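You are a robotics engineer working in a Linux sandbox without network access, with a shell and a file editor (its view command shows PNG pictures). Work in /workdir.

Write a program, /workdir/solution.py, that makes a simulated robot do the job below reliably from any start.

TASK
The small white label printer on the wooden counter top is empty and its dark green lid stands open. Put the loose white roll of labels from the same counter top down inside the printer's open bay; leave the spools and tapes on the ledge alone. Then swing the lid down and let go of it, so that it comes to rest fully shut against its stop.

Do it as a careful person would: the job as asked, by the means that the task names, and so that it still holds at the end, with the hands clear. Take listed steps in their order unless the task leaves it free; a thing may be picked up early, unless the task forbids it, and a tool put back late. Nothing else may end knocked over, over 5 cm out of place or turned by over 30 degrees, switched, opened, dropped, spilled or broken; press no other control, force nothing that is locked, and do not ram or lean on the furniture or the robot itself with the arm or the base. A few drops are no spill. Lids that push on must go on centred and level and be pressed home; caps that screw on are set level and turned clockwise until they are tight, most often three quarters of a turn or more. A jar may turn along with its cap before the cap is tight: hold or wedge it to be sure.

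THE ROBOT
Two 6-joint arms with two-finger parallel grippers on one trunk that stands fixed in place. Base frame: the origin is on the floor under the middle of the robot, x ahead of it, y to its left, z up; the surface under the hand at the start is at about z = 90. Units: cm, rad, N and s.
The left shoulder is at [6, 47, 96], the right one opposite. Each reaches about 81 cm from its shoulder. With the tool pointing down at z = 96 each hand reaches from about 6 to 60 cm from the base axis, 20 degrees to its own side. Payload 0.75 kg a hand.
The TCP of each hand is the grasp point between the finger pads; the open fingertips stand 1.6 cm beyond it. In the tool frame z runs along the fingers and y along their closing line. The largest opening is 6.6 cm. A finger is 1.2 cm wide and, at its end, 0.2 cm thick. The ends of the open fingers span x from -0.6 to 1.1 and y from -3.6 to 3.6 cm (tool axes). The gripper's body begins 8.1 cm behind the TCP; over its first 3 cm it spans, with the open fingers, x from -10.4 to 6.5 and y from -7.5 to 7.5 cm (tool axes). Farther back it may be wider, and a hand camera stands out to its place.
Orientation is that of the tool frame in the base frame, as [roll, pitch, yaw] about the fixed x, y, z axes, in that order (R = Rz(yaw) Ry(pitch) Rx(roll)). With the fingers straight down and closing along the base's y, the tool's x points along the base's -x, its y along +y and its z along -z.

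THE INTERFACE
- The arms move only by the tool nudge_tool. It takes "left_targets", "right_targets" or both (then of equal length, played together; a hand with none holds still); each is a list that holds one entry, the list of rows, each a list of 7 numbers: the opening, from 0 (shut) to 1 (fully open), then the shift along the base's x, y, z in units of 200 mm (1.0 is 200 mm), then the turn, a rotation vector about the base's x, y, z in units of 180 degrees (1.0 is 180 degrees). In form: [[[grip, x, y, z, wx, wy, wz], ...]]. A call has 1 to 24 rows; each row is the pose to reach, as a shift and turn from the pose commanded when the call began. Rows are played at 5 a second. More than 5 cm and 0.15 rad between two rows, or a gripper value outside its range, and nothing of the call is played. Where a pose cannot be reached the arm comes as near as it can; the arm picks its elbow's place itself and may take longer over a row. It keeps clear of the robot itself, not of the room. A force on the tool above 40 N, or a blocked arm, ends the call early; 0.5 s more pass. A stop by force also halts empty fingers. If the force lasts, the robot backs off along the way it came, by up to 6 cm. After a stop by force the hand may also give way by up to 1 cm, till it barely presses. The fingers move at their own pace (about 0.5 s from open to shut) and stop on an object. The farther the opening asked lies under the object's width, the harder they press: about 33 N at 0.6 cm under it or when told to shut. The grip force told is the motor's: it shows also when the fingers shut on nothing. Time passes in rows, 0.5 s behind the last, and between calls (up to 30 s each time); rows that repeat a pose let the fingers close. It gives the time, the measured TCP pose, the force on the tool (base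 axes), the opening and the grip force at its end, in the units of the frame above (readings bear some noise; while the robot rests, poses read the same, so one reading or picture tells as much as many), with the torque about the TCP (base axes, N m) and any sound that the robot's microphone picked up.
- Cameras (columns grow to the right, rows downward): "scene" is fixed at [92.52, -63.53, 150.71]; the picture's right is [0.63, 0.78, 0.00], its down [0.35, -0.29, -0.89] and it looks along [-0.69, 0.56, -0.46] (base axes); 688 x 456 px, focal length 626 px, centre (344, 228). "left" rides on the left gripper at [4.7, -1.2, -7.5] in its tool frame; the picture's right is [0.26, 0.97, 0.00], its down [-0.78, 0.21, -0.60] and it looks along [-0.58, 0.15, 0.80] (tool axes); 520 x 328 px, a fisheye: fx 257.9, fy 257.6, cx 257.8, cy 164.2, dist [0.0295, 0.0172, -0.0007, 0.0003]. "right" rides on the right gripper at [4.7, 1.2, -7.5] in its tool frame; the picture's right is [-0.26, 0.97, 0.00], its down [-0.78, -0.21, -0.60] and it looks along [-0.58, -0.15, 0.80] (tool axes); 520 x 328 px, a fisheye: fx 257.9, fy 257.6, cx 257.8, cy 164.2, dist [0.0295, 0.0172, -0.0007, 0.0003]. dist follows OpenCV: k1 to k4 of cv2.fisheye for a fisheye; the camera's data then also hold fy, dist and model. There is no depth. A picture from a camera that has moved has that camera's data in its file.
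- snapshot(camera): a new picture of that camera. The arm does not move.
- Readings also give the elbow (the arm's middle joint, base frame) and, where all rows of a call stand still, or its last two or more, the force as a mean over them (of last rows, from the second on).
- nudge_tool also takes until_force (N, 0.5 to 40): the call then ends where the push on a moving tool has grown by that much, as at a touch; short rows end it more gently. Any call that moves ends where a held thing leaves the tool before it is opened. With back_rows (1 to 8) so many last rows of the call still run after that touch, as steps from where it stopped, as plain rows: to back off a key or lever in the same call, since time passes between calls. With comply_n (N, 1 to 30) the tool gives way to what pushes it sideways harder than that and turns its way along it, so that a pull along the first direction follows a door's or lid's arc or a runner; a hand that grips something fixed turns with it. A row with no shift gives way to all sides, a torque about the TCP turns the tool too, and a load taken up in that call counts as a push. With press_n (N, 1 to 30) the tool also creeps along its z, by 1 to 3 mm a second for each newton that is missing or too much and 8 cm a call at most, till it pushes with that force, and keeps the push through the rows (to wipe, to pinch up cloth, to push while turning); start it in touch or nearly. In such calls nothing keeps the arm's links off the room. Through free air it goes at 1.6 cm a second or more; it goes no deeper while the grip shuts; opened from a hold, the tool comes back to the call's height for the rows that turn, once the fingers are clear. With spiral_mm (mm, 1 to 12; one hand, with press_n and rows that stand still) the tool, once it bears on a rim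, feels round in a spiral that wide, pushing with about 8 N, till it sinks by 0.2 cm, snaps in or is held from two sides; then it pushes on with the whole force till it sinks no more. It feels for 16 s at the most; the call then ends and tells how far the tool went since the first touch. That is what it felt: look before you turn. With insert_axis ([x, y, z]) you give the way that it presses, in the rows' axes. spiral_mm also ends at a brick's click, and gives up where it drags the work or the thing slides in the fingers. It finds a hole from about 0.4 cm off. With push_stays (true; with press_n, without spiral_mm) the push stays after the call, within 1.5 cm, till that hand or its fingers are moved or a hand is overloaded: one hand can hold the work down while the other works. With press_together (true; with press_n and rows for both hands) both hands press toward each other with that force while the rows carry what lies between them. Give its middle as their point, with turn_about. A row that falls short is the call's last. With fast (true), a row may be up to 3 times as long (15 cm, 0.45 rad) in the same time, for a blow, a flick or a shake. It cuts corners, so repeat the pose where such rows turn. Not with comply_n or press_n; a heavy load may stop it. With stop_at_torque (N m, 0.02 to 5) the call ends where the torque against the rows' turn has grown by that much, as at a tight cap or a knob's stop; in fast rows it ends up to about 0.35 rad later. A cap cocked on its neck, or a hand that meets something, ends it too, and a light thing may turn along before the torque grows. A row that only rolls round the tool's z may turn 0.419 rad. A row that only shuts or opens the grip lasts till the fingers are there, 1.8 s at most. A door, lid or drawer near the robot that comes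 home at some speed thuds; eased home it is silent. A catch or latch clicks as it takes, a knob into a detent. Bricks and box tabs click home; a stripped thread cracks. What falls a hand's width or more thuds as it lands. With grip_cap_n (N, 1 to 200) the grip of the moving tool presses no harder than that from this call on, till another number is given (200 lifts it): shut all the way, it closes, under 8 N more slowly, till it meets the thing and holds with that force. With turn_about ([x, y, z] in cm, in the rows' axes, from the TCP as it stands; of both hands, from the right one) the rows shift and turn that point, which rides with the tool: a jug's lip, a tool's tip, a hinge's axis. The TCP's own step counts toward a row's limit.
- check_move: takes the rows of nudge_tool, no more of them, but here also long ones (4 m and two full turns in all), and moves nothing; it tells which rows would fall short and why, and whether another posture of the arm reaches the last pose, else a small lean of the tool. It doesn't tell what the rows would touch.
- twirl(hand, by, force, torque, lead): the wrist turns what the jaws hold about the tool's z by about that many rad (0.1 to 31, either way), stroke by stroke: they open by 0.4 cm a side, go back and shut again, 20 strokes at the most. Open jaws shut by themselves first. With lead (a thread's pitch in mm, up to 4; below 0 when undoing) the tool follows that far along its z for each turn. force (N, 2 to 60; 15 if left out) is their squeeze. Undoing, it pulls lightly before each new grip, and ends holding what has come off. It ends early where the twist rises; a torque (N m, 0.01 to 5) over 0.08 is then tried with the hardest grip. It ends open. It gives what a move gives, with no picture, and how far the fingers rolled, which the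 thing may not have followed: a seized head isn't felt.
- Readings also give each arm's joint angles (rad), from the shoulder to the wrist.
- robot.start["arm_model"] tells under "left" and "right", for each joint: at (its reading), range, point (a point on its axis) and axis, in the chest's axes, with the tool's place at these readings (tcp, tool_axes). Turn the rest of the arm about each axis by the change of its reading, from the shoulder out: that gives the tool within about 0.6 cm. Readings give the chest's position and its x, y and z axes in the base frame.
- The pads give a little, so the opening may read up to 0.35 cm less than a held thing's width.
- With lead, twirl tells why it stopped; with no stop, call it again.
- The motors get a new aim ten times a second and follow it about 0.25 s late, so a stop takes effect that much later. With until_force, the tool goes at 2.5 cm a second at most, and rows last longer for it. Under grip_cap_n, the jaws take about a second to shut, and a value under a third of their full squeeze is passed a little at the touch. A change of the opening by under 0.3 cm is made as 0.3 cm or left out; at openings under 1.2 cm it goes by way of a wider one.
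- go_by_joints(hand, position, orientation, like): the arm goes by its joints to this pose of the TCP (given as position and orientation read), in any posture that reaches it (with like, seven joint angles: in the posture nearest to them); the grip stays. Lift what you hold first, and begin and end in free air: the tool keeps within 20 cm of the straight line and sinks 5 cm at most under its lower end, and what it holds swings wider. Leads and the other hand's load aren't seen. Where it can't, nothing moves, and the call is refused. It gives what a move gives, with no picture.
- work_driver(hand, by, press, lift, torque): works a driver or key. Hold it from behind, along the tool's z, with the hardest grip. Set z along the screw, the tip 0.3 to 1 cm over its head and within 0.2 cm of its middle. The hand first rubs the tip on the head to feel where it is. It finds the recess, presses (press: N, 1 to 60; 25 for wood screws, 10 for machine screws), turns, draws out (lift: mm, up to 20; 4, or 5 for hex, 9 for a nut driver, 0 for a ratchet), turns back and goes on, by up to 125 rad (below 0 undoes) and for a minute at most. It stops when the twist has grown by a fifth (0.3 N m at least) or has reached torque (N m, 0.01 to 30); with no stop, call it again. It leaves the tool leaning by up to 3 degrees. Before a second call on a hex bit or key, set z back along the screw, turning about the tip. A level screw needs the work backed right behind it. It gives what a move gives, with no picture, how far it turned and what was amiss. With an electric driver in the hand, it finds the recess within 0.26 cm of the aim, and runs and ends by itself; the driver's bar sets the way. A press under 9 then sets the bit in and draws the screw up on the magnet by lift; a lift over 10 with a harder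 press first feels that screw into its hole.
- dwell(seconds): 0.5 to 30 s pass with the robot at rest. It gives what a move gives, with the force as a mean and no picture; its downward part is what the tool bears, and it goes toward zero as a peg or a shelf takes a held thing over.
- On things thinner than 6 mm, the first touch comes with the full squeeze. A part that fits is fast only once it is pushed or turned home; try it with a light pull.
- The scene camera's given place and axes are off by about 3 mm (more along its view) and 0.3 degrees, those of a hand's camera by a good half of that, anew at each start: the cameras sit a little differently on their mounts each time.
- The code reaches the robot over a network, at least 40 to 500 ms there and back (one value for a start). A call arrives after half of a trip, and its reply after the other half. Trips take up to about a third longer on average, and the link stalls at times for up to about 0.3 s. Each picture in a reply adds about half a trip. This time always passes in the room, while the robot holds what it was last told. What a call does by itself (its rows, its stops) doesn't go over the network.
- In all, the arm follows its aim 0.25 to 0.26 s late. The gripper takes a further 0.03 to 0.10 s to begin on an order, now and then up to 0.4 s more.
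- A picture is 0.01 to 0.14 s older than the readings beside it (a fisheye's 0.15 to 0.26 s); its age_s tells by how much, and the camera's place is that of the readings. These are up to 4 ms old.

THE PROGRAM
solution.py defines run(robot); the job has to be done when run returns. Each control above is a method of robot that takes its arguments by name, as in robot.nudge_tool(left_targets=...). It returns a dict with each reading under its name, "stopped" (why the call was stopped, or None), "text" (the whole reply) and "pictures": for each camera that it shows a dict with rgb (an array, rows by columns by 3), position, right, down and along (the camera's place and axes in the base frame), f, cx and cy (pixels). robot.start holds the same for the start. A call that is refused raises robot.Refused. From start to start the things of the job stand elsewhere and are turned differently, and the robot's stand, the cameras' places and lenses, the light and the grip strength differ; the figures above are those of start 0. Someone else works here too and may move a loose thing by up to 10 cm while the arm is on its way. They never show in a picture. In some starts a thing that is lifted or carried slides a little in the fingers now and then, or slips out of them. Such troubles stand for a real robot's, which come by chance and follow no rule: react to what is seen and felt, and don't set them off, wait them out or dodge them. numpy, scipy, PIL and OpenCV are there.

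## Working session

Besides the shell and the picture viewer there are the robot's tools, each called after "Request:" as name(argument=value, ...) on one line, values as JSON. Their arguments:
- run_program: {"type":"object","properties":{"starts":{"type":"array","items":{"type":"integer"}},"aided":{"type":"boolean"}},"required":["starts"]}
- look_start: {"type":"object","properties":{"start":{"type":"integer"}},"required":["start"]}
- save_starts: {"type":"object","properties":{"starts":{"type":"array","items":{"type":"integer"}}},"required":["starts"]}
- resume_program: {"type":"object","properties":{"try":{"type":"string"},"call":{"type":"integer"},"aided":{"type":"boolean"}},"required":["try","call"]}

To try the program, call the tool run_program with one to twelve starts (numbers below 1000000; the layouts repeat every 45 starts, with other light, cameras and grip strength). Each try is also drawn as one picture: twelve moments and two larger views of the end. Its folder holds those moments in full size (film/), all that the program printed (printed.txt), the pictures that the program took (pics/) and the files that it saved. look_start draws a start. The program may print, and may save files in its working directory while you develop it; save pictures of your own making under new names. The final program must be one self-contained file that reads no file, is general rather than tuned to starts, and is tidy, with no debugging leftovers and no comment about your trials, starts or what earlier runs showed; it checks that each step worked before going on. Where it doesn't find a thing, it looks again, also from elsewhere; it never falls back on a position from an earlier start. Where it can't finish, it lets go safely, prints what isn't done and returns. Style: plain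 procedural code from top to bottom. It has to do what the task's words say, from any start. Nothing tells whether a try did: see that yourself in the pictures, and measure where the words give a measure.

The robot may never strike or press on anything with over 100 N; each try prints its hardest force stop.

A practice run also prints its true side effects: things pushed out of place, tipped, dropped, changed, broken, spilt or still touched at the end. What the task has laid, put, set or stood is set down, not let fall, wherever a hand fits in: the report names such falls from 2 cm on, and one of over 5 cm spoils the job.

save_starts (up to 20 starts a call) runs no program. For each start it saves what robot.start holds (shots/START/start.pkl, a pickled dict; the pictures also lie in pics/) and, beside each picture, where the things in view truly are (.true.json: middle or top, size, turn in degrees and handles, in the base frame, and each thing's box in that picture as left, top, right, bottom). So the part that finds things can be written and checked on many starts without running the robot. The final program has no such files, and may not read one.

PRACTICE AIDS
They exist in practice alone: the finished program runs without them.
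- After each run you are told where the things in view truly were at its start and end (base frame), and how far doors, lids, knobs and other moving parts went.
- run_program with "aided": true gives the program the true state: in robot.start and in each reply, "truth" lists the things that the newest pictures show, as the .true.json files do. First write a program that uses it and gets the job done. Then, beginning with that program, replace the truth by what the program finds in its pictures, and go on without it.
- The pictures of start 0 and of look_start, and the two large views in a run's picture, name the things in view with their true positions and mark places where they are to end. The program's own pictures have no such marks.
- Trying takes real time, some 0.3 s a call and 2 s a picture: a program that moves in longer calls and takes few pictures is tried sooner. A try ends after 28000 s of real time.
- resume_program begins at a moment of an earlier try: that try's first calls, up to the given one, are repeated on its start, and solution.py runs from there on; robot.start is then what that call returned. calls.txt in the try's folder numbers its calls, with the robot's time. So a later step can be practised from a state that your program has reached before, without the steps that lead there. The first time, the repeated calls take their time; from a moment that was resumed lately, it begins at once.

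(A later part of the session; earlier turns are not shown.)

Request:
run_program(starts=[35,36,37,38,39,40,41,42,43,44])

```text
start 35: the program ran to its end; ended at 150 s after 101 calls; force stops 0; side effects: none; picture: runs/030_start35/film.png
truly, at the start (base frame, cm): label roll middle [35.1, 17.4, 92.7], turned -161.0 degrees; label roll bay top [48.2, -3.0, 91.3], turned -90.0 degrees; label printer lid middle [55.0, -3.0, 105.4], turned to 97.9 degrees (shut 0.0, open 100.0); expired card middle [36.0, -49.0, 90.0], turned -78.0 degrees; impulse sealer power switch middle [45.5, -62.0, 92.5], slid to -0.0 (shut 0.0, open 1.4); sealer arm middle [61.3, -64.0, 105.3], turned to -0.0 degrees (shut 0.0, open 24.0); length of twine middle [31.8, -13.9, 90.2]; impulse sealer middle [62.0, -64.0, 95.5], turned -90.0 degrees; card sleeve middle [42.8, -79.0, 90.1], turned -87.0 degrees; tape lever middle [72.0, -43.3, 107.0], turned to -0.0 degrees (shut 0.0, open 65.0); label button middle [39.8, -7.1, 98.1], slid to -0.0 (shut 0.0, open 0.2)
truly, at the end (base frame, cm): label roll middle [48.3, -2.2, 94.1], turned -144.0 degrees; label printer lid middle [48.2, -3.0, 99.0], turned to -0.0 degrees (shut 0.0, open 100.0); expired card middle [36.0, -49.0, 90.0], turned -78.0 degrees; impulse sealer power switch middle [45.5, -62.0, 92.5], slid to -0.0 (shut 0.0, open 1.4); sealer arm middle [61.3, -64.0, 105.3], turned to -0.0 degrees (shut 0.0, open 24.0); scale on button middle [55.0, 27.8, 93.1], slid to -0.0 (shut 0.0, open 0.2); length of twine middle [31.8, -13.9, 90.2]; tape lever middle [72.0, -43.3, 107.0], turned to -0.0 degrees (shut 0.0, open 65.0); impulse sealer middle [62.0, -64.0, 95.5], turned -90.0 degrees; card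 sleeve middle [42.8, -79.0, 90.1], turned -87.0 degrees; label button middle [39.8, -7.1, 98.1], slid to -0.0 (shut 0.0, open 0.2)
truly, parts that move: label printer lid turns from 0 (shut) to 100 (open) degrees: 97.9 at the start, -0 to 97.9 on the way, -0 at the end; impulse sealer power switch slides from 0 (shut) to 14 (open) mm: -0 at the start, -0 to -0 on the way, -0 at the end; sealer arm turns from 0 (shut) to 24 (open) degrees: -0 at the start, -0 to -0 on the way, -0 at the end; tape lever turns from 0 (shut) to 65 (open) degrees: -0 at the start, -0 to -0 on the way, -0 at the end; label button slides from 0 (shut) to 2 (open) mm: -0 at the start, -0 to -0 on the way, -0 at the end; scale tare button slides from 0 (shut) to 2 (open) mm: -0 at the start, -0 to -0 on the way, -0 at the end; top card drawer slides from 0 (shut) to 390 (open) mm: 0 at the start, 0 to 0 on the way, 0 at the end; scale pan slides from 0 (shut) to 13 (open) mm: 0.1 at the start, 0.1 to 0.1 on the way, 0.1 at the end
Trying again: the roll is not where it was
Done: the roll is in the bay and the lid is shut.

start 36: the program ran to its end; ended at 209 s after 151 calls; force stops 0; side effects: none; picture: runs/030_start36/film.png
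truly, at the start (base frame, cm): label roll middle [32.0, 18.2, 92.7], turned -38.0 degrees; label printer lid middle [55.0, 2.0, 105.4], turned to 97.9 degrees (shut 0.0, open 100.0); expired card middle [36.0, -44.0, 90.0], turned -78.0 degrees; impulse sealer power switch middle [45.5, -57.0, 92.5], slid to -0.0 (shut 0.0, open 1.4); sealer arm middle [61.3, -59.0, 105.3], turned to -0.0 degrees (shut 0.0, open 24.0); card sleeve middle [42.8, -74.0, 90.1], turned -87.0 degrees; impulse sealer middle [62.0, -59.0, 95.5], turned -90.0 degrees; tape lever middle [72.0, -38.3, 107.0], turned to -0.0 degrees (shut 0.0, open 65.0)
truly, at the end (base frame, cm): label printer lid middle [48.2, 2.0, 99.0], turned to -0.0 degrees (shut 0.0, open 100.0); expired card middle [36.0, -44.0, 90.0], turned -78.0 degrees; impulse sealer power switch middle [45.5, -57.0, 92.5], slid to -0.0 (shut 0.0, open 1.4); sealer arm middle [61.3, -59.0, 105.3], turned to -0.0 degrees (shut 0.0, open 24.0); scale on button middle [55.0, 32.8, 93.1], slid to -0.0 (shut 0.0, open 0.2); card sleeve middle [42.8, -74.0, 90.1], turned -87.0 degrees; impulse sealer middle [62.0, -59.0, 95.5], turned -90.0 degrees; tape lever middle [72.0, -38.3, 107.0], turned to -0.0 degrees (shut 0.0, open 65.0)
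truly, parts that move: label printer lid turns from 0 (shut) to 100 (open) degrees: 97.9 at the start, -0 to 97.9 on the way, -0 at the end; impulse sealer power switch slides from 0 (shut) to 14 (open) mm: -0 at the start, -0 to -0 on the way, -0 at the end; sealer arm turns from 0 (shut) to 24 (open) degrees: -0 at the start, -0 to -0 on the way, -0 at the end; tape lever turns from 0 (shut) to 65 (open) degrees: -0 at the start, -0 to -0 on the way, -0 at the end; label button slides from 0 (shut) to 2 (open) mm: -0 at the start, -0 to -0 on the way, -0 at the end; top card drawer slides from 0 (shut) to 390 (open) mm: 0 at the start, 0 to 0 on the way, 0 at the end; scale pan slides from 0 (shut) to 13 (open) mm: 0.1 at the start, 0.1 to 0.1 on the way, 0.1 at the end; scale tare button slides from 0 (shut) to 2 (open) mm: -0 at the start, -0 to -0 on the way, -0 at the end
Trying again: stopped in row 7 (left hand): the held thing left the tool; the commanded pose is now the measured one
Trying again: stopped in row 6 (left hand): the held thing left the tool; the commanded pose is now the measured one
Done: the roll is in the bay and the lid is shut.

start 37: the program ran to its end; ended at 332 s after 255 calls; force stops 0; side effects: none; picture: runs/030_start37/film.png
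truly, at the start (base frame, cm): label roll middle [45.5, 9.0, 92.7], turned -42.0 degrees; label roll bay top [48.2, -8.0, 91.3], turned -90.0 degrees; label printer lid middle [55.0, -8.0, 105.4], turned to 97.9 degrees (shut 0.0, open 100.0); expired card middle [36.0, -54.0, 90.0], turned -78.0 degrees; length of twine middle [31.8, -18.9, 90.2]; sealer arm middle [61.3, -69.0, 105.3], turned to -0.0 degrees (shut 0.0, open 24.0); label button middle [39.8, -12.1, 98.1], slid to -0.0 (shut 0.0, open 0.2); scale on button middle [55.0, 22.8, 93.1], slid to -0.0 (shut 0.0, open 0.2); tape lever middle [72.0, -48.3, 107.0], turned to -0.0 degrees (shut 0.0, open 65.0)
truly, at the end (base frame, cm): label roll middle [47.9, -8.0, 94.1], turned -66.0 degrees; label printer lid middle [48.2, -8.0, 99.0], turned to -0.0 degrees (shut 0.0, open 100.0); expired card middle [36.0, -54.0, 90.0], turned -78.0 degrees; impulse sealer power switch middle [45.5, -67.0, 92.5], slid to -0.0 (shut 0.0, open 1.4); length of twine middle [31.8, -18.9, 90.2]; sealer arm middle [61.3, -69.0, 105.3], turned to -0.0 degrees (shut 0.0, open 24.0); label button middle [39.8, -12.1, 98.1], slid to -0.0 (shut 0.0, open 0.2); scale on button middle [55.0, 22.8, 93.1], slid to -0.0 (shut 0.0, open 0.2); tape lever middle [72.0, -48.3, 107.0], turned to -0.0 degrees (shut 0.0, open 65.0)
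truly, parts that move: label printer lid turns from 0 (shut) to 100 (open) degrees: 97.9 at the start, -0 to 100 on the way, -0 at the end; sealer arm turns from 0 (shut) to 24 (open) degrees: -0 at the start, -0 to -0 on the way, -0 at the end; label button slides from 0 (shut) to 2 (open) mm: -0 at the start, -0 to -0 on the way, -0 at the end; scale on button slides from 0 (shut) to 2 (open) mm: -0 at the start, -0 to -0 on the way, -0 at the end; tape lever turns from 0 (shut) to 65 (open) degrees: -0 at the start, -0 to -0 on the way, -0 at the end; scale tare button slides from 0 (shut) to 2 (open) mm: -0 at the start, -0 to -0 on the way, -0 at the end; top card drawer slides from 0 (shut) to 390 (open) mm: 0 at the start, 0 to 0 on the way, 0 at the end; scale pan slides from 0 (shut) to 13 (open) mm: 0.1 at the start, 0.1 to 0.1 on the way, 0.1 at the end
Trying again: stopped in row 8 (right hand): the held thing left the tool; the commanded pose is now the measured one
Trying again: stopped in row 8 (right hand): the held thing left the tool; the commanded pose is now the measured one
Trying again: the roll is not where it was
Done: the roll is in the bay and the lid is shut.

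start 38: the program ran to its end; ended at 180 s after 138 calls; force stops 0; side effects: none; picture: runs/030_start38/film.png
truly, at the start (base frame, cm): label roll middle [43.5, 15.1, 92.7], turned -76.0 degrees; label printer lid middle [55.0, -8.0, 105.4], turned to 97.9 degrees (shut 0.0, open 100.0); expired card middle [36.0, -54.0, 90.0], turned -78.0 degrees; length of twine middle [31.8, -18.9, 90.2]; sealer arm middle [61.3, -69.0, 105.3], turned to -0.0 degrees (shut 0.0, open 24.0); label button middle [39.8, -12.1, 98.1], slid to -0.0 (shut 0.0, open 0.2); tape lever middle [72.0, -48.3, 107.0], turned to -0.0 degrees (shut 0.0, open 65.0)
truly, at the end (base frame, cm): label roll middle [48.1, -8.1, 94.1], turned -130.0 degrees; label printer lid middle [48.2, -8.0, 99.0], turned to -0.0 degrees (shut 0.0, open 100.0); expired card middle [36.0, -54.0, 90.0], turned -78.0 degrees; length of twine middle [31.8, -18.9, 90.2]; sealer arm middle [61.3, -69.0, 105.3], turned to -0.0 degrees (shut 0.0, open 24.0); label button middle [39.8, -12.1, 98.1], slid to -0.0 (shut 0.0, open 0.2); tape lever middle [72.0, -48.3, 107.0], turned to -0.0 degrees (shut 0.0, open 65.0)
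truly, parts that move: label printer lid turns from 0 (shut) to 100 (open) degrees: 97.9 at the start, -0 to 97.9 on the way, -0 at the end; sealer arm turns from 0 (shut) to 24 (open) degrees: -0 at the start, -0 to -0 on the way, -0 at the end; label button slides from 0 (shut) to 2 (open) mm: -0 at the start, -0 to -0 on the way, -0 at the end; tape lever turns from 0 (shut) to 65 (open) degrees: -0 at the start, -0 to -0 on the way, -0 at the end; scale tare button slides from 0 (shut) to 2 (open) mm: -0 at the start, -0 to -0 on the way, -0 at the end; top card drawer slides from 0 (shut) to 390 (open) mm: 0 at the start, 0 to 0 on the way, 0 at the end; scale pan slides from 0 (shut) to 13 (open) mm: 0.1 at the start, 0.1 to 0.1 on the way, 0.1 at the end; second card drawer slides from 0 (shut) to 390 (open) mm: 0 at the start, 0 to 0 on the way, 0 at the end
Done: the roll is in the bay and the lid is shut.

start 39: the program ran to its end; ended at 163 s after 114 calls; force stops 0; side effects: none; picture: runs/030_start39/film.png
truly, at the start (base frame, cm): label roll middle [40.4, 17.5, 92.7], turned 51.0 degrees; label printer lid middle [55.0, -3.0, 105.4], turned to 97.9 degrees (shut 0.0, open 100.0); expired card middle [36.0, -49.0, 90.0], turned -78.0 degrees; impulse sealer power switch middle [45.5, -62.0, 92.5], slid to -0.0 (shut 0.0, open 1.4); sealer arm middle [61.3, -64.0, 105.3], turned to -0.0 degrees (shut 0.0, open 24.0); scale on button middle [55.0, 27.8, 93.1], slid to -0.0 (shut 0.0, open 0.2); length of twine middle [31.8, -13.9, 90.2]; impulse sealer middle [62.0, -64.0, 95.5], turned -90.0 degrees; card sleeve middle [42.8, -79.0, 90.1], turned -87.0 degrees; tape lever middle [72.0, -43.3, 107.0], turned to -0.0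 degrees (shut 0.0, open 65.0); label button middle [39.8, -7.1, 98.1], slid to -0.0 (shut 0.0, open 0.2)
truly, at the end (base frame, cm): label roll middle [48.0, -2.5, 94.1], turned 93.0 degrees; label roll bay top [48.3, -3.0, 91.3], turned -90.0 degrees; label printer lid middle [48.2, -3.0, 99.0], turned to -0.0 degrees (shut 0.0, open 100.0); expired card middle [36.0, -49.0, 90.0], turned -78.0 degrees; impulse sealer power switch middle [45.5, -62.0, 92.5], slid to -0.0 (shut 0.0, open 1.4); sealer arm middle [61.3, -64.0, 105.3], turned to -0.0 degrees (shut 0.0, open 24.0); scale on button middle [55.0, 27.8, 93.1], slid to -0.0 (shut 0.0, open 0.2); card sleeve middle [42.8, -79.0, 90.1], turned -87.0 degrees; impulse sealer middle [62.0, -64.0, 95.5], turned -90.0 degrees; tape lever middle [72.0, -43.3, 107.0], turned to -0.0 degrees (shut 0.0, open 65.0); length of twine middle [31.8, -13.9, 90.2]
truly, parts that move: label printer lid turns from 0 (shut) to 100 (open) degrees: 97.9 at the start, -0 to 98 on the way, -0 at the end; impulse sealer power switch slides from 0 (shut) to 14 (open) mm: -0 at the start, -0 to -0 on the way, -0 at the end; sealer arm turns from 0 (shut) to 24 (open) degrees: -0 at the start, -0 to -0 on the way, -0 at the end; scale on button slides from 0 (shut) to 2 (open) mm: -0 at the start, -0 to -0 on the way, -0 at the end; tape lever turns from 0 (shut) to 65 (open) degrees: -0 at the start, -0 to -0 on the way, -0 at the end; label button slides from 0 (shut) to 2 (open) mm: -0 at the start, -0 to -0 on the way, -0 at the end; scale tare button slides from 0 (shut) to 2 (open) mm: -0 at the start, -0 to -0 on the way, -0 at the end; top card drawer slides from 0 (shut) to 390 (open) mm: 0 at the start, 0 to 0 on the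 way, 0 at the end
Trying again: the roll is not where it was
Done: the roll is in the bay and the lid is shut.

start 40: the program ran to its end; ended at 143 s after 104 calls; force stops 0; side effects: none; picture: runs/030_start40/film.png
truly, at the start (base frame, cm): label roll middle [33.4, 27.2, 92.7], turned 4.0 degrees; label printer lid middle [55.0, 7.0, 105.4], turned to 97.9 degrees (shut 0.0, open 100.0); expired card middle [36.0, -39.0, 90.0], turned -78.0 degrees; impulse sealer power switch middle [45.5, -52.0, 92.5], slid to -0.0 (shut 0.0, open 1.4); sealer arm middle [61.3, -54.0, 105.3], turned to -0.0 degrees (shut 0.0, open 24.0); scale on button middle [55.0, 37.8, 93.1], slid to -0.0 (shut 0.0, open 0.2); card sleeve middle [42.8, -69.0, 90.1], turned -87.0 degrees; impulse sealer middle [62.0, -54.0, 95.5], turned -90.0 degrees; scale tare button middle [55.0, 24.2, 93.1], slid to -0.0 (shut 0.0, open 0.2)
truly, at the end (base frame, cm): label printer lid middle [48.2, 7.0, 99.0], turned to -0.0 degrees (shut 0.0, open 100.0); expired card middle [36.0, -39.0, 90.0], turned -78.0 degrees; impulse sealer power switch middle [45.5, -52.0, 92.5], slid to -0.0 (shut 0.0, open 1.4); sealer arm middle [61.3, -54.0, 105.3], turned to -0.0 degrees (shut 0.0, open 24.0); scale on button middle [55.0, 37.8, 93.1], slid to -0.0 (shut 0.0, open 0.2); card sleeve middle [42.8, -69.0, 90.1], turned -87.0 degrees; impulse sealer middle [62.0, -54.0, 95.5], turned -90.0 degrees; scale tare button middle [55.0, 24.2, 93.1], slid to -0.0 (shut 0.0, open 0.2)
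truly, parts that move: label printer lid turns from 0 (shut) to 100 (open) degrees: 97.9 at the start, -0 to 97.9 on the way, -0 at the end; impulse sealer power switch slides from 0 (shut) to 14 (open) mm: -0 at the start, -0 to -0 on the way, -0 at the end; sealer arm turns from 0 (shut) to 24 (open) degrees: -0 at the start, -0 to -0 on the way, -0 at the end; scale on button slides from 0 (shut) to 2 (open) mm: -0 at the start, -0 to -0 on the way, -0 at the end; scale tare button slides from 0 (shut) to 2 (open) mm: -0 at the start, -0 to -0 on the way, -0 at the end; label button slides from 0 (shut) to 2 (open) mm: -0 at the start, -0 to -0 on the way, -0 at the end; top card drawer slides from 0 (shut) to 390 (open) mm: 0 at the start, 0 to 0 on the way, 0 at the end; scale pan slides from 0 (shut) to 13 (open) mm: 0.1 at the start, 0.1 to 0.1 on the way, 0.1 at the end
Trying again: the roll is not where it was
Done: the roll is in the bay and the lid is shut.

start 41: the program ran to its end; ended at 126 s after 88 calls; force stops 0; side effects: none; picture: runs/030_start41/film.png
truly, at the start (base frame, cm): label roll middle [40.2, 21.1, 92.7], turned 113.0 degrees; label printer lid middle [60.0, 2.0, 105.4], turned to 97.9 degrees (shut 0.0, open 100.0); expired card middle [41.0, -44.0, 90.0], turned -78.0 degrees; impulse sealer power switch middle [50.5, -57.0, 92.5], slid to -0.0 (shut 0.0, open 1.4); sealer arm middle [66.3, -59.0, 105.3], turned to -0.0 degrees (shut 0.0, open 24.0); card sleeve middle [47.8, -74.0, 90.1], turned -87.0 degrees
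truly, at the end (base frame, cm): label printer lid middle [53.2, 2.0, 99.0], turned to -0.0 degrees (shut 0.0, open 100.0); expired card middle [41.0, -44.0, 90.0], turned -78.0 degrees; impulse sealer power switch middle [50.5, -57.0, 92.5], slid to -0.0 (shut 0.0, open 1.4); sealer arm middle [66.3, -59.0, 105.3], turned to -0.0 degrees (shut 0.0, open 24.0); card sleeve middle [47.8, -74.0, 90.1], turned -87.0 degrees; scale on button middle [60.0, 32.8, 93.1], slid to -0.0 (shut 0.0, open 0.2)
truly, parts that move: label printer lid turns from 0 (shut) to 100 (open) degrees: 97.9 at the start, -0 to 97.9 on the way, -0 at the end; impulse sealer power switch slides from 0 (shut) to 14 (open) mm: -0 at the start, -0 to -0 on the way, -0 at the end; sealer arm turns from 0 (shut) to 24 (open) degrees: -0 at the start, -0 to -0 on the way, -0 at the end; label button slides from 0 (shut) to 2 (open) mm: -0 at the start, -0 to -0 on the way, -0 at the end; top card drawer slides from 0 (shut) to 390 (open) mm: 0 at the start, 0 to 0 on the way, 0 at the end; scale pan slides from 0 (shut) to 13 (open) mm: 0.1 at the start, 0.1 to 0.1 on the way, 0.1 at the end; second card drawer slides from 0 (shut) to 390 (open) mm: 0 at the start, 0 to 0 on the way, 0 at the end; scale tare button slides from 0 (shut) to 2 (open) mm: -0 at the start, -0 to -0 on the way, -0 at the end
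Done: the roll is in the bay and the lid is shut.

start 42: the program ran to its end; ended at 136 s after 91 calls; force stops 0; side effects: none; picture: runs/030_start42/film.png
truly, at the start (base frame, cm): label roll middle [42.5, 18.5, 92.7], turned 167.0 degrees; label roll bay top [48.2, 2.0, 91.3], turned -90.0 degrees; label printer lid middle [55.0, 2.0, 105.4], turned to 97.9 degrees (shut 0.0, open 100.0); expired card middle [36.0, -44.0, 90.0], turned -78.0 degrees; impulse sealer power switch middle [45.5, -57.0, 92.5], slid to -0.0 (shut 0.0, open 1.4); sealer arm middle [61.3, -59.0, 105.3], turned to -0.0 degrees (shut 0.0, open 24.0); scale on button middle [55.0, 32.8, 93.1], slid to -0.0 (shut 0.0, open 0.2); card sleeve middle [42.8, -74.0, 90.1], turned -87.0 degrees; impulse sealer middle [62.0, -59.0, 95.5], turned -90.0 degrees; tape lever middle [72.0, -38.3, 107.0], turned to -0.0 degrees (shut 0.0, open 65.0); scale tare button middle [55.0, 19.2, 93.1], slid to -0.0 (shut 0.0, open 0.2)
truly, at the end (base frame, cm): label roll bay top [48.2, 2.0, 91.3], turned -90.0 degrees; label printer lid middle [48.2, 2.0, 99.0], turned to -0.0 degrees (shut 0.0, open 100.0); expired card middle [36.0, -44.0, 90.0], turned -78.0 degrees; impulse sealer power switch middle [45.5, -57.0, 92.5], slid to -0.0 (shut 0.0, open 1.4); sealer arm middle [61.3, -59.0, 105.3], turned to -0.0 degrees (shut 0.0, open 24.0); scale on button middle [55.0, 32.8, 93.1], slid to -0.0 (shut 0.0, open 0.2); card sleeve middle [42.8, -74.0, 90.1], turned -87.0 degrees; impulse sealer middle [62.0, -59.0, 95.5], turned -90.0 degrees; tape lever middle [72.0, -38.3, 107.0], turned to -0.0 degrees (shut 0.0, open 65.0); scale tare button middle [55.0, 19.2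, 93.1], slid to -0.0 (shut 0.0, open 0.2)
truly, parts that move: label printer lid turns from 0 (shut) to 100 (open) degrees: 97.9 at the start, -0 to 97.9 on the way, -0 at the end; impulse sealer power switch slides from 0 (shut) to 14 (open) mm: -0 at the start, -0 to -0 on the way, -0 at the end; sealer arm turns from 0 (shut) to 24 (open) degrees: -0 at the start, -0 to -0 on the way, -0 at the end; scale on button slides from 0 (shut) to 2 (open) mm: -0 at the start, -0 to -0 on the way, -0 at the end; tape lever turns from 0 (shut) to 65 (open) degrees: -0 at the start, -0 to -0 on the way, -0 at the end; scale tare button slides from 0 (shut) to 2 (open) mm: -0 at the start, -0 to -0 on the way, -0 at the end; label button slides from 0 (shut) to 2 (open) mm: -0 at the start, -0 to -0 on the way, -0 at the end; scale pan slides from 0 (shut) to 13 (open) mm: 0.1 at the start, 0.1 to 0.1 on the way, 0.1 at the end
Done: the roll is in the bay and the lid is shut.

start 43: the program ran to its end; ended at 145 s after 89 calls; force stops 0; side effects: none; picture: runs/030_start43/film.png
truly, at the start (base frame, cm): label roll middle [37.4, 21.8, 92.7], turned 61.0 degrees; label printer lid middle [55.0, 2.0, 105.4], turned to 97.9 degrees (shut 0.0, open 100.0); expired card middle [36.0, -44.0, 90.0], turned -78.0 degrees; impulse sealer power switch middle [45.5, -57.0, 92.5], slid to -0.0 (shut 0.0, open 1.4); sealer arm middle [61.3, -59.0, 105.3], turned to -0.0 degrees (shut 0.0, open 24.0); scale on button middle [55.0, 32.8, 93.1], slid to -0.0 (shut 0.0, open 0.2); card sleeve middle [42.8, -74.0, 90.1], turned -87.0 degrees; impulse sealer middle [62.0, -59.0, 95.5], turned -90.0 degrees; tape lever middle [72.0, -38.3, 107.0],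 turned to -0.0 degrees (shut 0.0, open 65.0)
truly, at the end (base frame, cm): label printer lid middle [48.2, 2.0, 99.0], turned to -0.0 degrees (shut 0.0, open 100.0); expired card middle [36.0, -44.0, 90.0], turned -78.0 degrees; impulse sealer power switch middle [45.5, -57.0, 92.5], slid to -0.0 (shut 0.0, open 1.4); sealer arm middle [61.3, -59.0, 105.3], turned to -0.0 degrees (shut 0.0, open 24.0); scale on button middle [55.0, 32.8, 93.1], slid to -0.0 (shut 0.0, open 0.2); card sleeve middle [42.8, -74.0, 90.1], turned -87.0 degrees; impulse sealer middle [62.0, -59.0, 95.5], turned -90.0 degrees; tape lever middle [72.0, -38.3, 107.0], turned to -0.0 degrees (shut 0.0, open 65.0); scale tare button middle [55.0, 19.2, 93.1], slid to -0.0 (shut 0.0, open 0.2)
truly, parts that move: label printer lid turns from 0 (shut) to 100 (open) degrees: 97.9 at the start, -0 to 98 on the way, -0 at the end; impulse sealer power switch slides from 0 (shut) to 14 (open) mm: -0 at the start, -0 to -0 on the way, -0 at the end; sealer arm turns from 0 (shut) to 24 (open) degrees: -0 at the start, -0 to -0 on the way, -0 at the end; scale on button slides from 0 (shut) to 2 (open) mm: -0 at the start, -0 to -0 on the way, -0 at the end; tape lever turns from 0 (shut) to 65 (open) degrees: -0 at the start, -0 to -0 on the way, -0 at the end; label button slides from 0 (shut) to 2 (open) mm: -0 at the start, -0 to -0 on the way, -0 at the end; top card drawer slides from 0 (shut) to 390 (open) mm: 0 at the start, 0 to 0 on the way, 0 at the end; scale pan slides from 0 (shut) to 13 (open) mm: 0.1 at the start, 0.1 to 0.1 on the way, 0.1 at the end
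Done: the roll is in the bay and the lid is shut.

start 44: the program ran to its end; ended at 128 s after 87 calls; force stops 0; side effects: none; picture: runs/030_start44/film.png
truly, at the start (base frame, cm): label roll middle [32.0, 24.9, 92.7], turned -89.0 degrees; label roll bay top [48.2, 2.0, 91.3], turned -90.0 degrees; label printer lid middle [55.0, 2.0, 105.4], turned to 97.9 degrees (shut 0.0, open 100.0); expired card middle [36.0, -44.0, 90.0], turned -78.0 degrees; impulse sealer power switch middle [45.5, -57.0, 92.5], slid to -0.0 (shut 0.0, open 1.4); sealer arm middle [61.3, -59.0, 105.3], turned to -0.0 degrees (shut 0.0, open 24.0); card sleeve middle [42.8, -74.0, 90.1], turned -87.0 degrees; impulse sealer middle [62.0, -59.0, 95.5], turned -90.0 degrees; tape lever middle [72.0, -38.3, 107.0], turned to -0.0 degrees (shut 0.0, open 65.0); scale tare button middle [55.0, 19.2, 93.1], slid to -0.0 (shut 0.0, open 0.2)
truly, at the end (base frame, cm): label roll bay top [48.3, 2.0, 91.3], turned -90.0 degrees; label printer lid middle [48.2, 2.0, 99.0], turned to -0.0 degrees (shut 0.0, open 100.0); expired card middle [36.0, -44.0, 90.0], turned -78.0 degrees; impulse sealer power switch middle [45.5, -57.0, 92.5], slid to -0.0 (shut 0.0, open 1.4); sealer arm middle [61.3, -59.0, 105.3], turned to -0.0 degrees (shut 0.0, open 24.0); card sleeve middle [42.8, -74.0, 90.1], turned -87.0 degrees; scale on button middle [55.0, 32.8, 93.1], slid to -0.0 (shut 0.0, open 0.2); impulse sealer middle [62.0, -59.0, 95.5], turned -90.0 degrees; tape lever middle [72.0, -38.3, 107.0], turned to -0.0 degrees (shut 0.0, open 65.0)
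truly, parts that move: label printer lid turns from 0 (shut) to 100 (open) degrees: 97.9 at the start, -0 to 97.9 on the way, -0 at the end; impulse sealer power switch slides from 0 (shut) to 14 (open) mm: -0 at the start, -0 to -0 on the way, -0 at the end; sealer arm turns from 0 (shut) to 24 (open) degrees: -0 at the start, -0 to -0 on the way, -0 at the end; tape lever turns from 0 (shut) to 65 (open) degrees: -0 at the start, -0 to -0 on the way, -0 at the end; scale tare button slides from 0 (shut) to 2 (open) mm: -0 at the start, -0 to -0 on the way, -0 at the end; label button slides from 0 (shut) to 2 (open) mm: -0 at the start, -0 to -0 on the way, -0 at the end; top card drawer slides from 0 (shut) to 390 (open) mm: 0 at the start, 0 to 0 on the way, 0 at the end; scale pan slides from 0 (shut) to 13 (open) mm: 0.1 at the start, 0.1 to 0.1 on the way, 0.1 at the end
Done: the roll is in the bay and the lid is shut.
```

```bash
cd /workdir && cat > mont.py <<'E'
import sys,glob,re,os,json
from PIL import Image,ImageDraw
runs=sorted(glob.glob(f'runs/{sys.argv[1]}_start*'))
W=Image.new('RGB',(5*340,((len(runs)+4)//5)*3*215))
for k,d in enumerate(runs):
    hand=sorted(p for p in glob.glob(d+'/pics/*.png') if 'scene' not in p and not os.path.basename(p).startswith('000'))
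    film=sorted(glob.glob(d+'/film/*.png'));film=[f for f in film if 'scene' in f] or film
    for r,p in enumerate((hand[-3],hand[-1],film[-1])):
        im=Image.open(p).convert('RGB').resize((340,215),Image.LANCZOS);ImageDraw.Draw(im).text((3,3),d.split('start')[1]+' '+os.path.basename(p),fill='yellow')
        W.paste(im,(k%5*340,(k//5*3+r)*215))
W.save('m_final.png')
E
python3 mont.py 030; ls runs/030_start37/film; grep -n -B3 -A1 "left the tool" runs/030_start37/calls.txt | cut -c1-220; head -5 runs/030_start37/calls.txt | cut -c1-200
```

```text
00_0s.png
01_12s.png
02_34s.png
03_53s.png
04_77s.png
05_97s.png
06_122s.png
07_150s.png
08_189s.png
09_225s.png
10_279s.png
11_332s.png
1 0.1 s snapshot
2 0.8 s snapshot
3 5.3 s nudge_tool
4 6.5 s nudge_tool
5 7.5 s dwell
```

View /workdir/m_final.png

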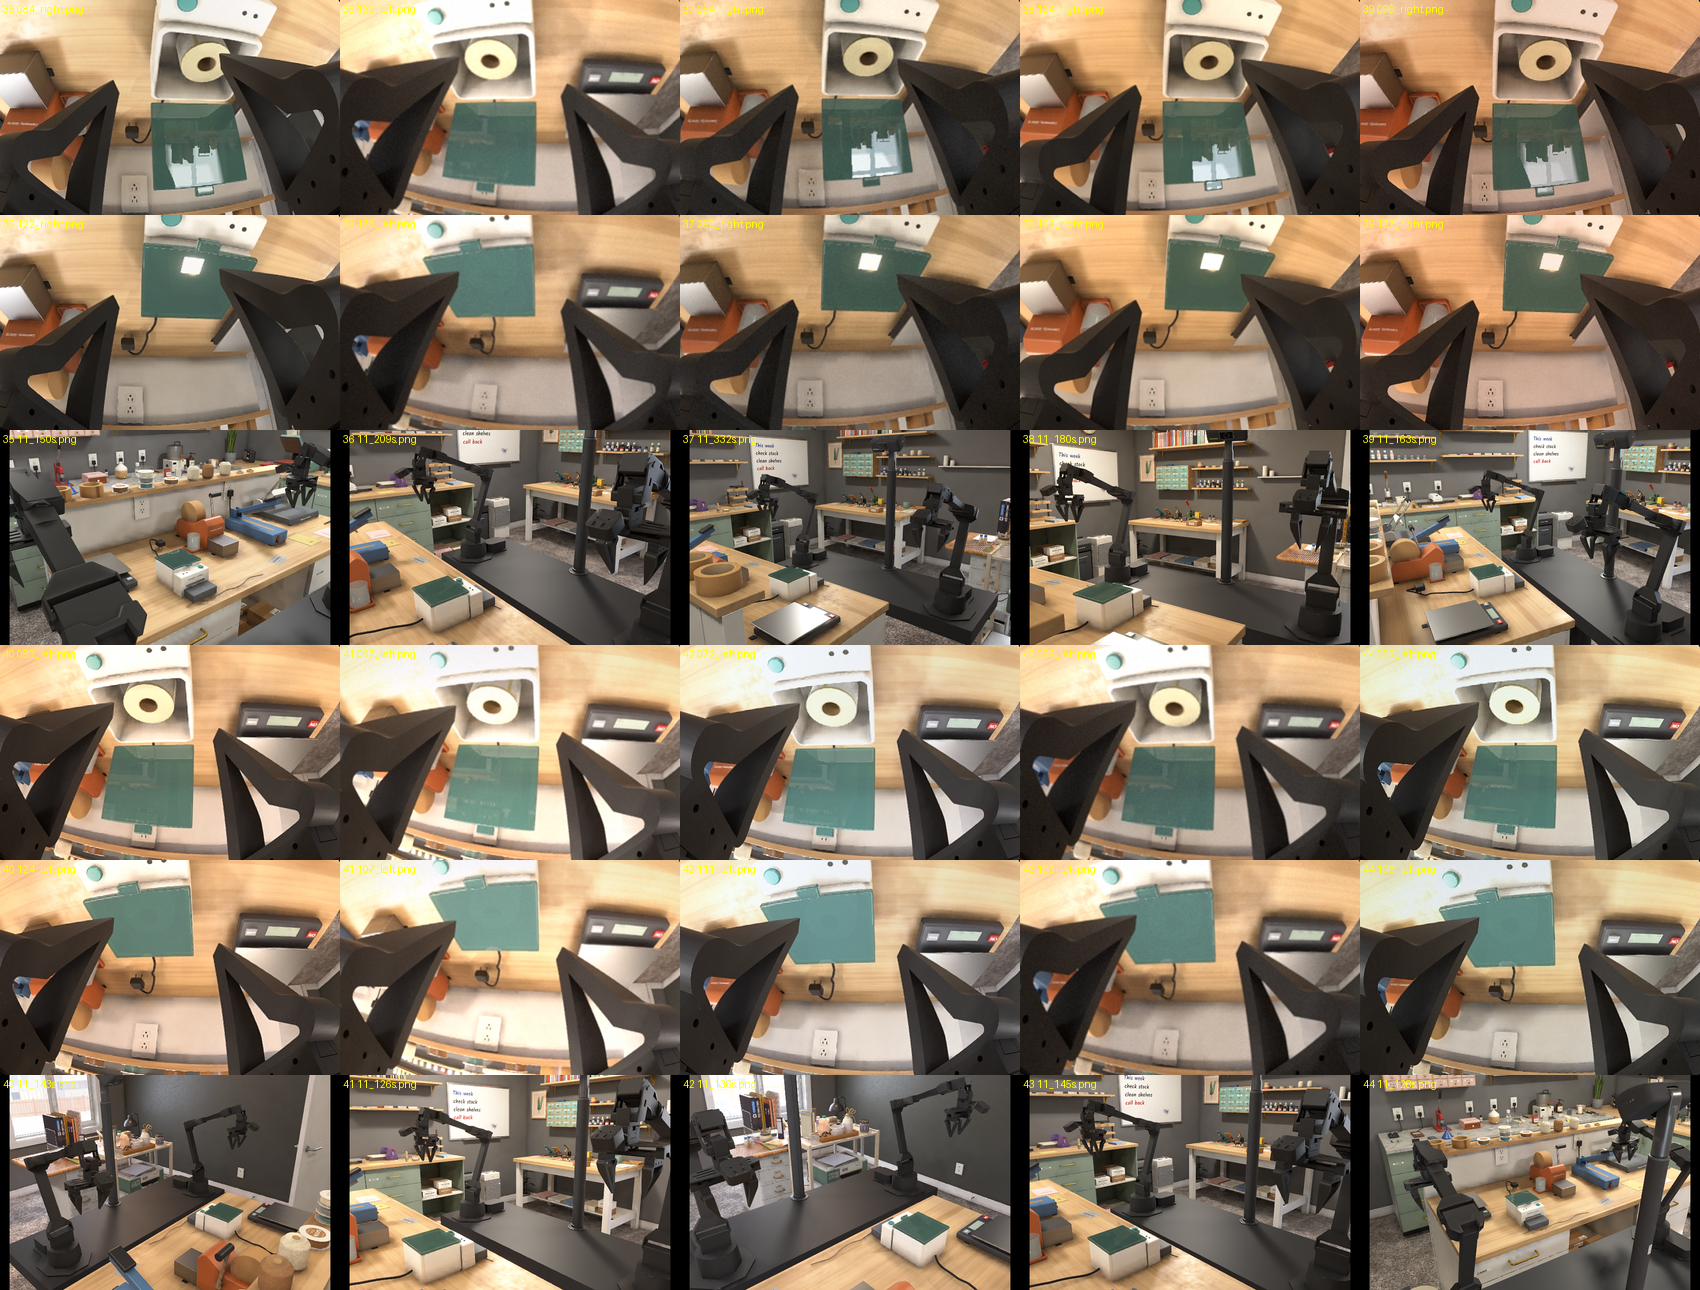

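```bash
cd /workdir && md5sum solution.py && wc -l solution.py && python3 -c "import ast;ast.parse(open('solution.py').read());print('parses')" && grep -nE "open\(|pickle|truth|imwrite|\.save\(|DEBUG" solution.py; ls runs | tail -3; ls runs/030; for d in runs/030/*/; do echo "== $d"; cat "$d/printed.txt" 2>/dev/null | tail -15; done
```

```text
1b1e8a41e8241a9edafa13ef663376f3  solution.py
1128 solution.py
parses
030_start42
030_start43
030_start44
== runs/030/*/ls: cannot access 'runs/030': No such file or directory
```

```bash
cd /workdir && for d in runs/030_*; do echo "== $d"; tail -12 "$d/printed.txt"; done
```

```text
== runs/030_start35
Trying again: the roll is not where it was
Done: the roll is in the bay and the lid is shut.
== runs/030_start36
Trying again: stopped in row 7 (left hand): the held thing left the tool; the commanded pose is now the measured one
Trying again: stopped in row 6 (left hand): the held thing left the tool; the commanded pose is now the measured one
Done: the roll is in the bay and the lid is shut.
== runs/030_start37
Trying again: stopped in row 8 (right hand): the held thing left the tool; the commanded pose is now the measured one
Trying again: stopped in row 8 (right hand): the held thing left the tool; the commanded pose is now the measured one
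Trying again: the roll is not where it was
Done: the roll is in the bay and the lid is shut.
== runs/030_start38
Done: the roll is in the bay and the lid is shut.
== runs/030_start39
Trying again: the roll is not where it was
Done: the roll is in the bay and the lid is shut.
== runs/030_start40
Trying again: the roll is not where it was
Done: the roll is in the bay and the lid is shut.
== runs/030_start41
Done: the roll is in the bay and the lid is shut.
== runs/030_start42
Done: the roll is in the bay and the lid is shut.
== runs/030_start43
Done: the roll is in the bay and the lid is shut.
== runs/030_start44
Done: the roll is in the bay and the lid is shut.
```

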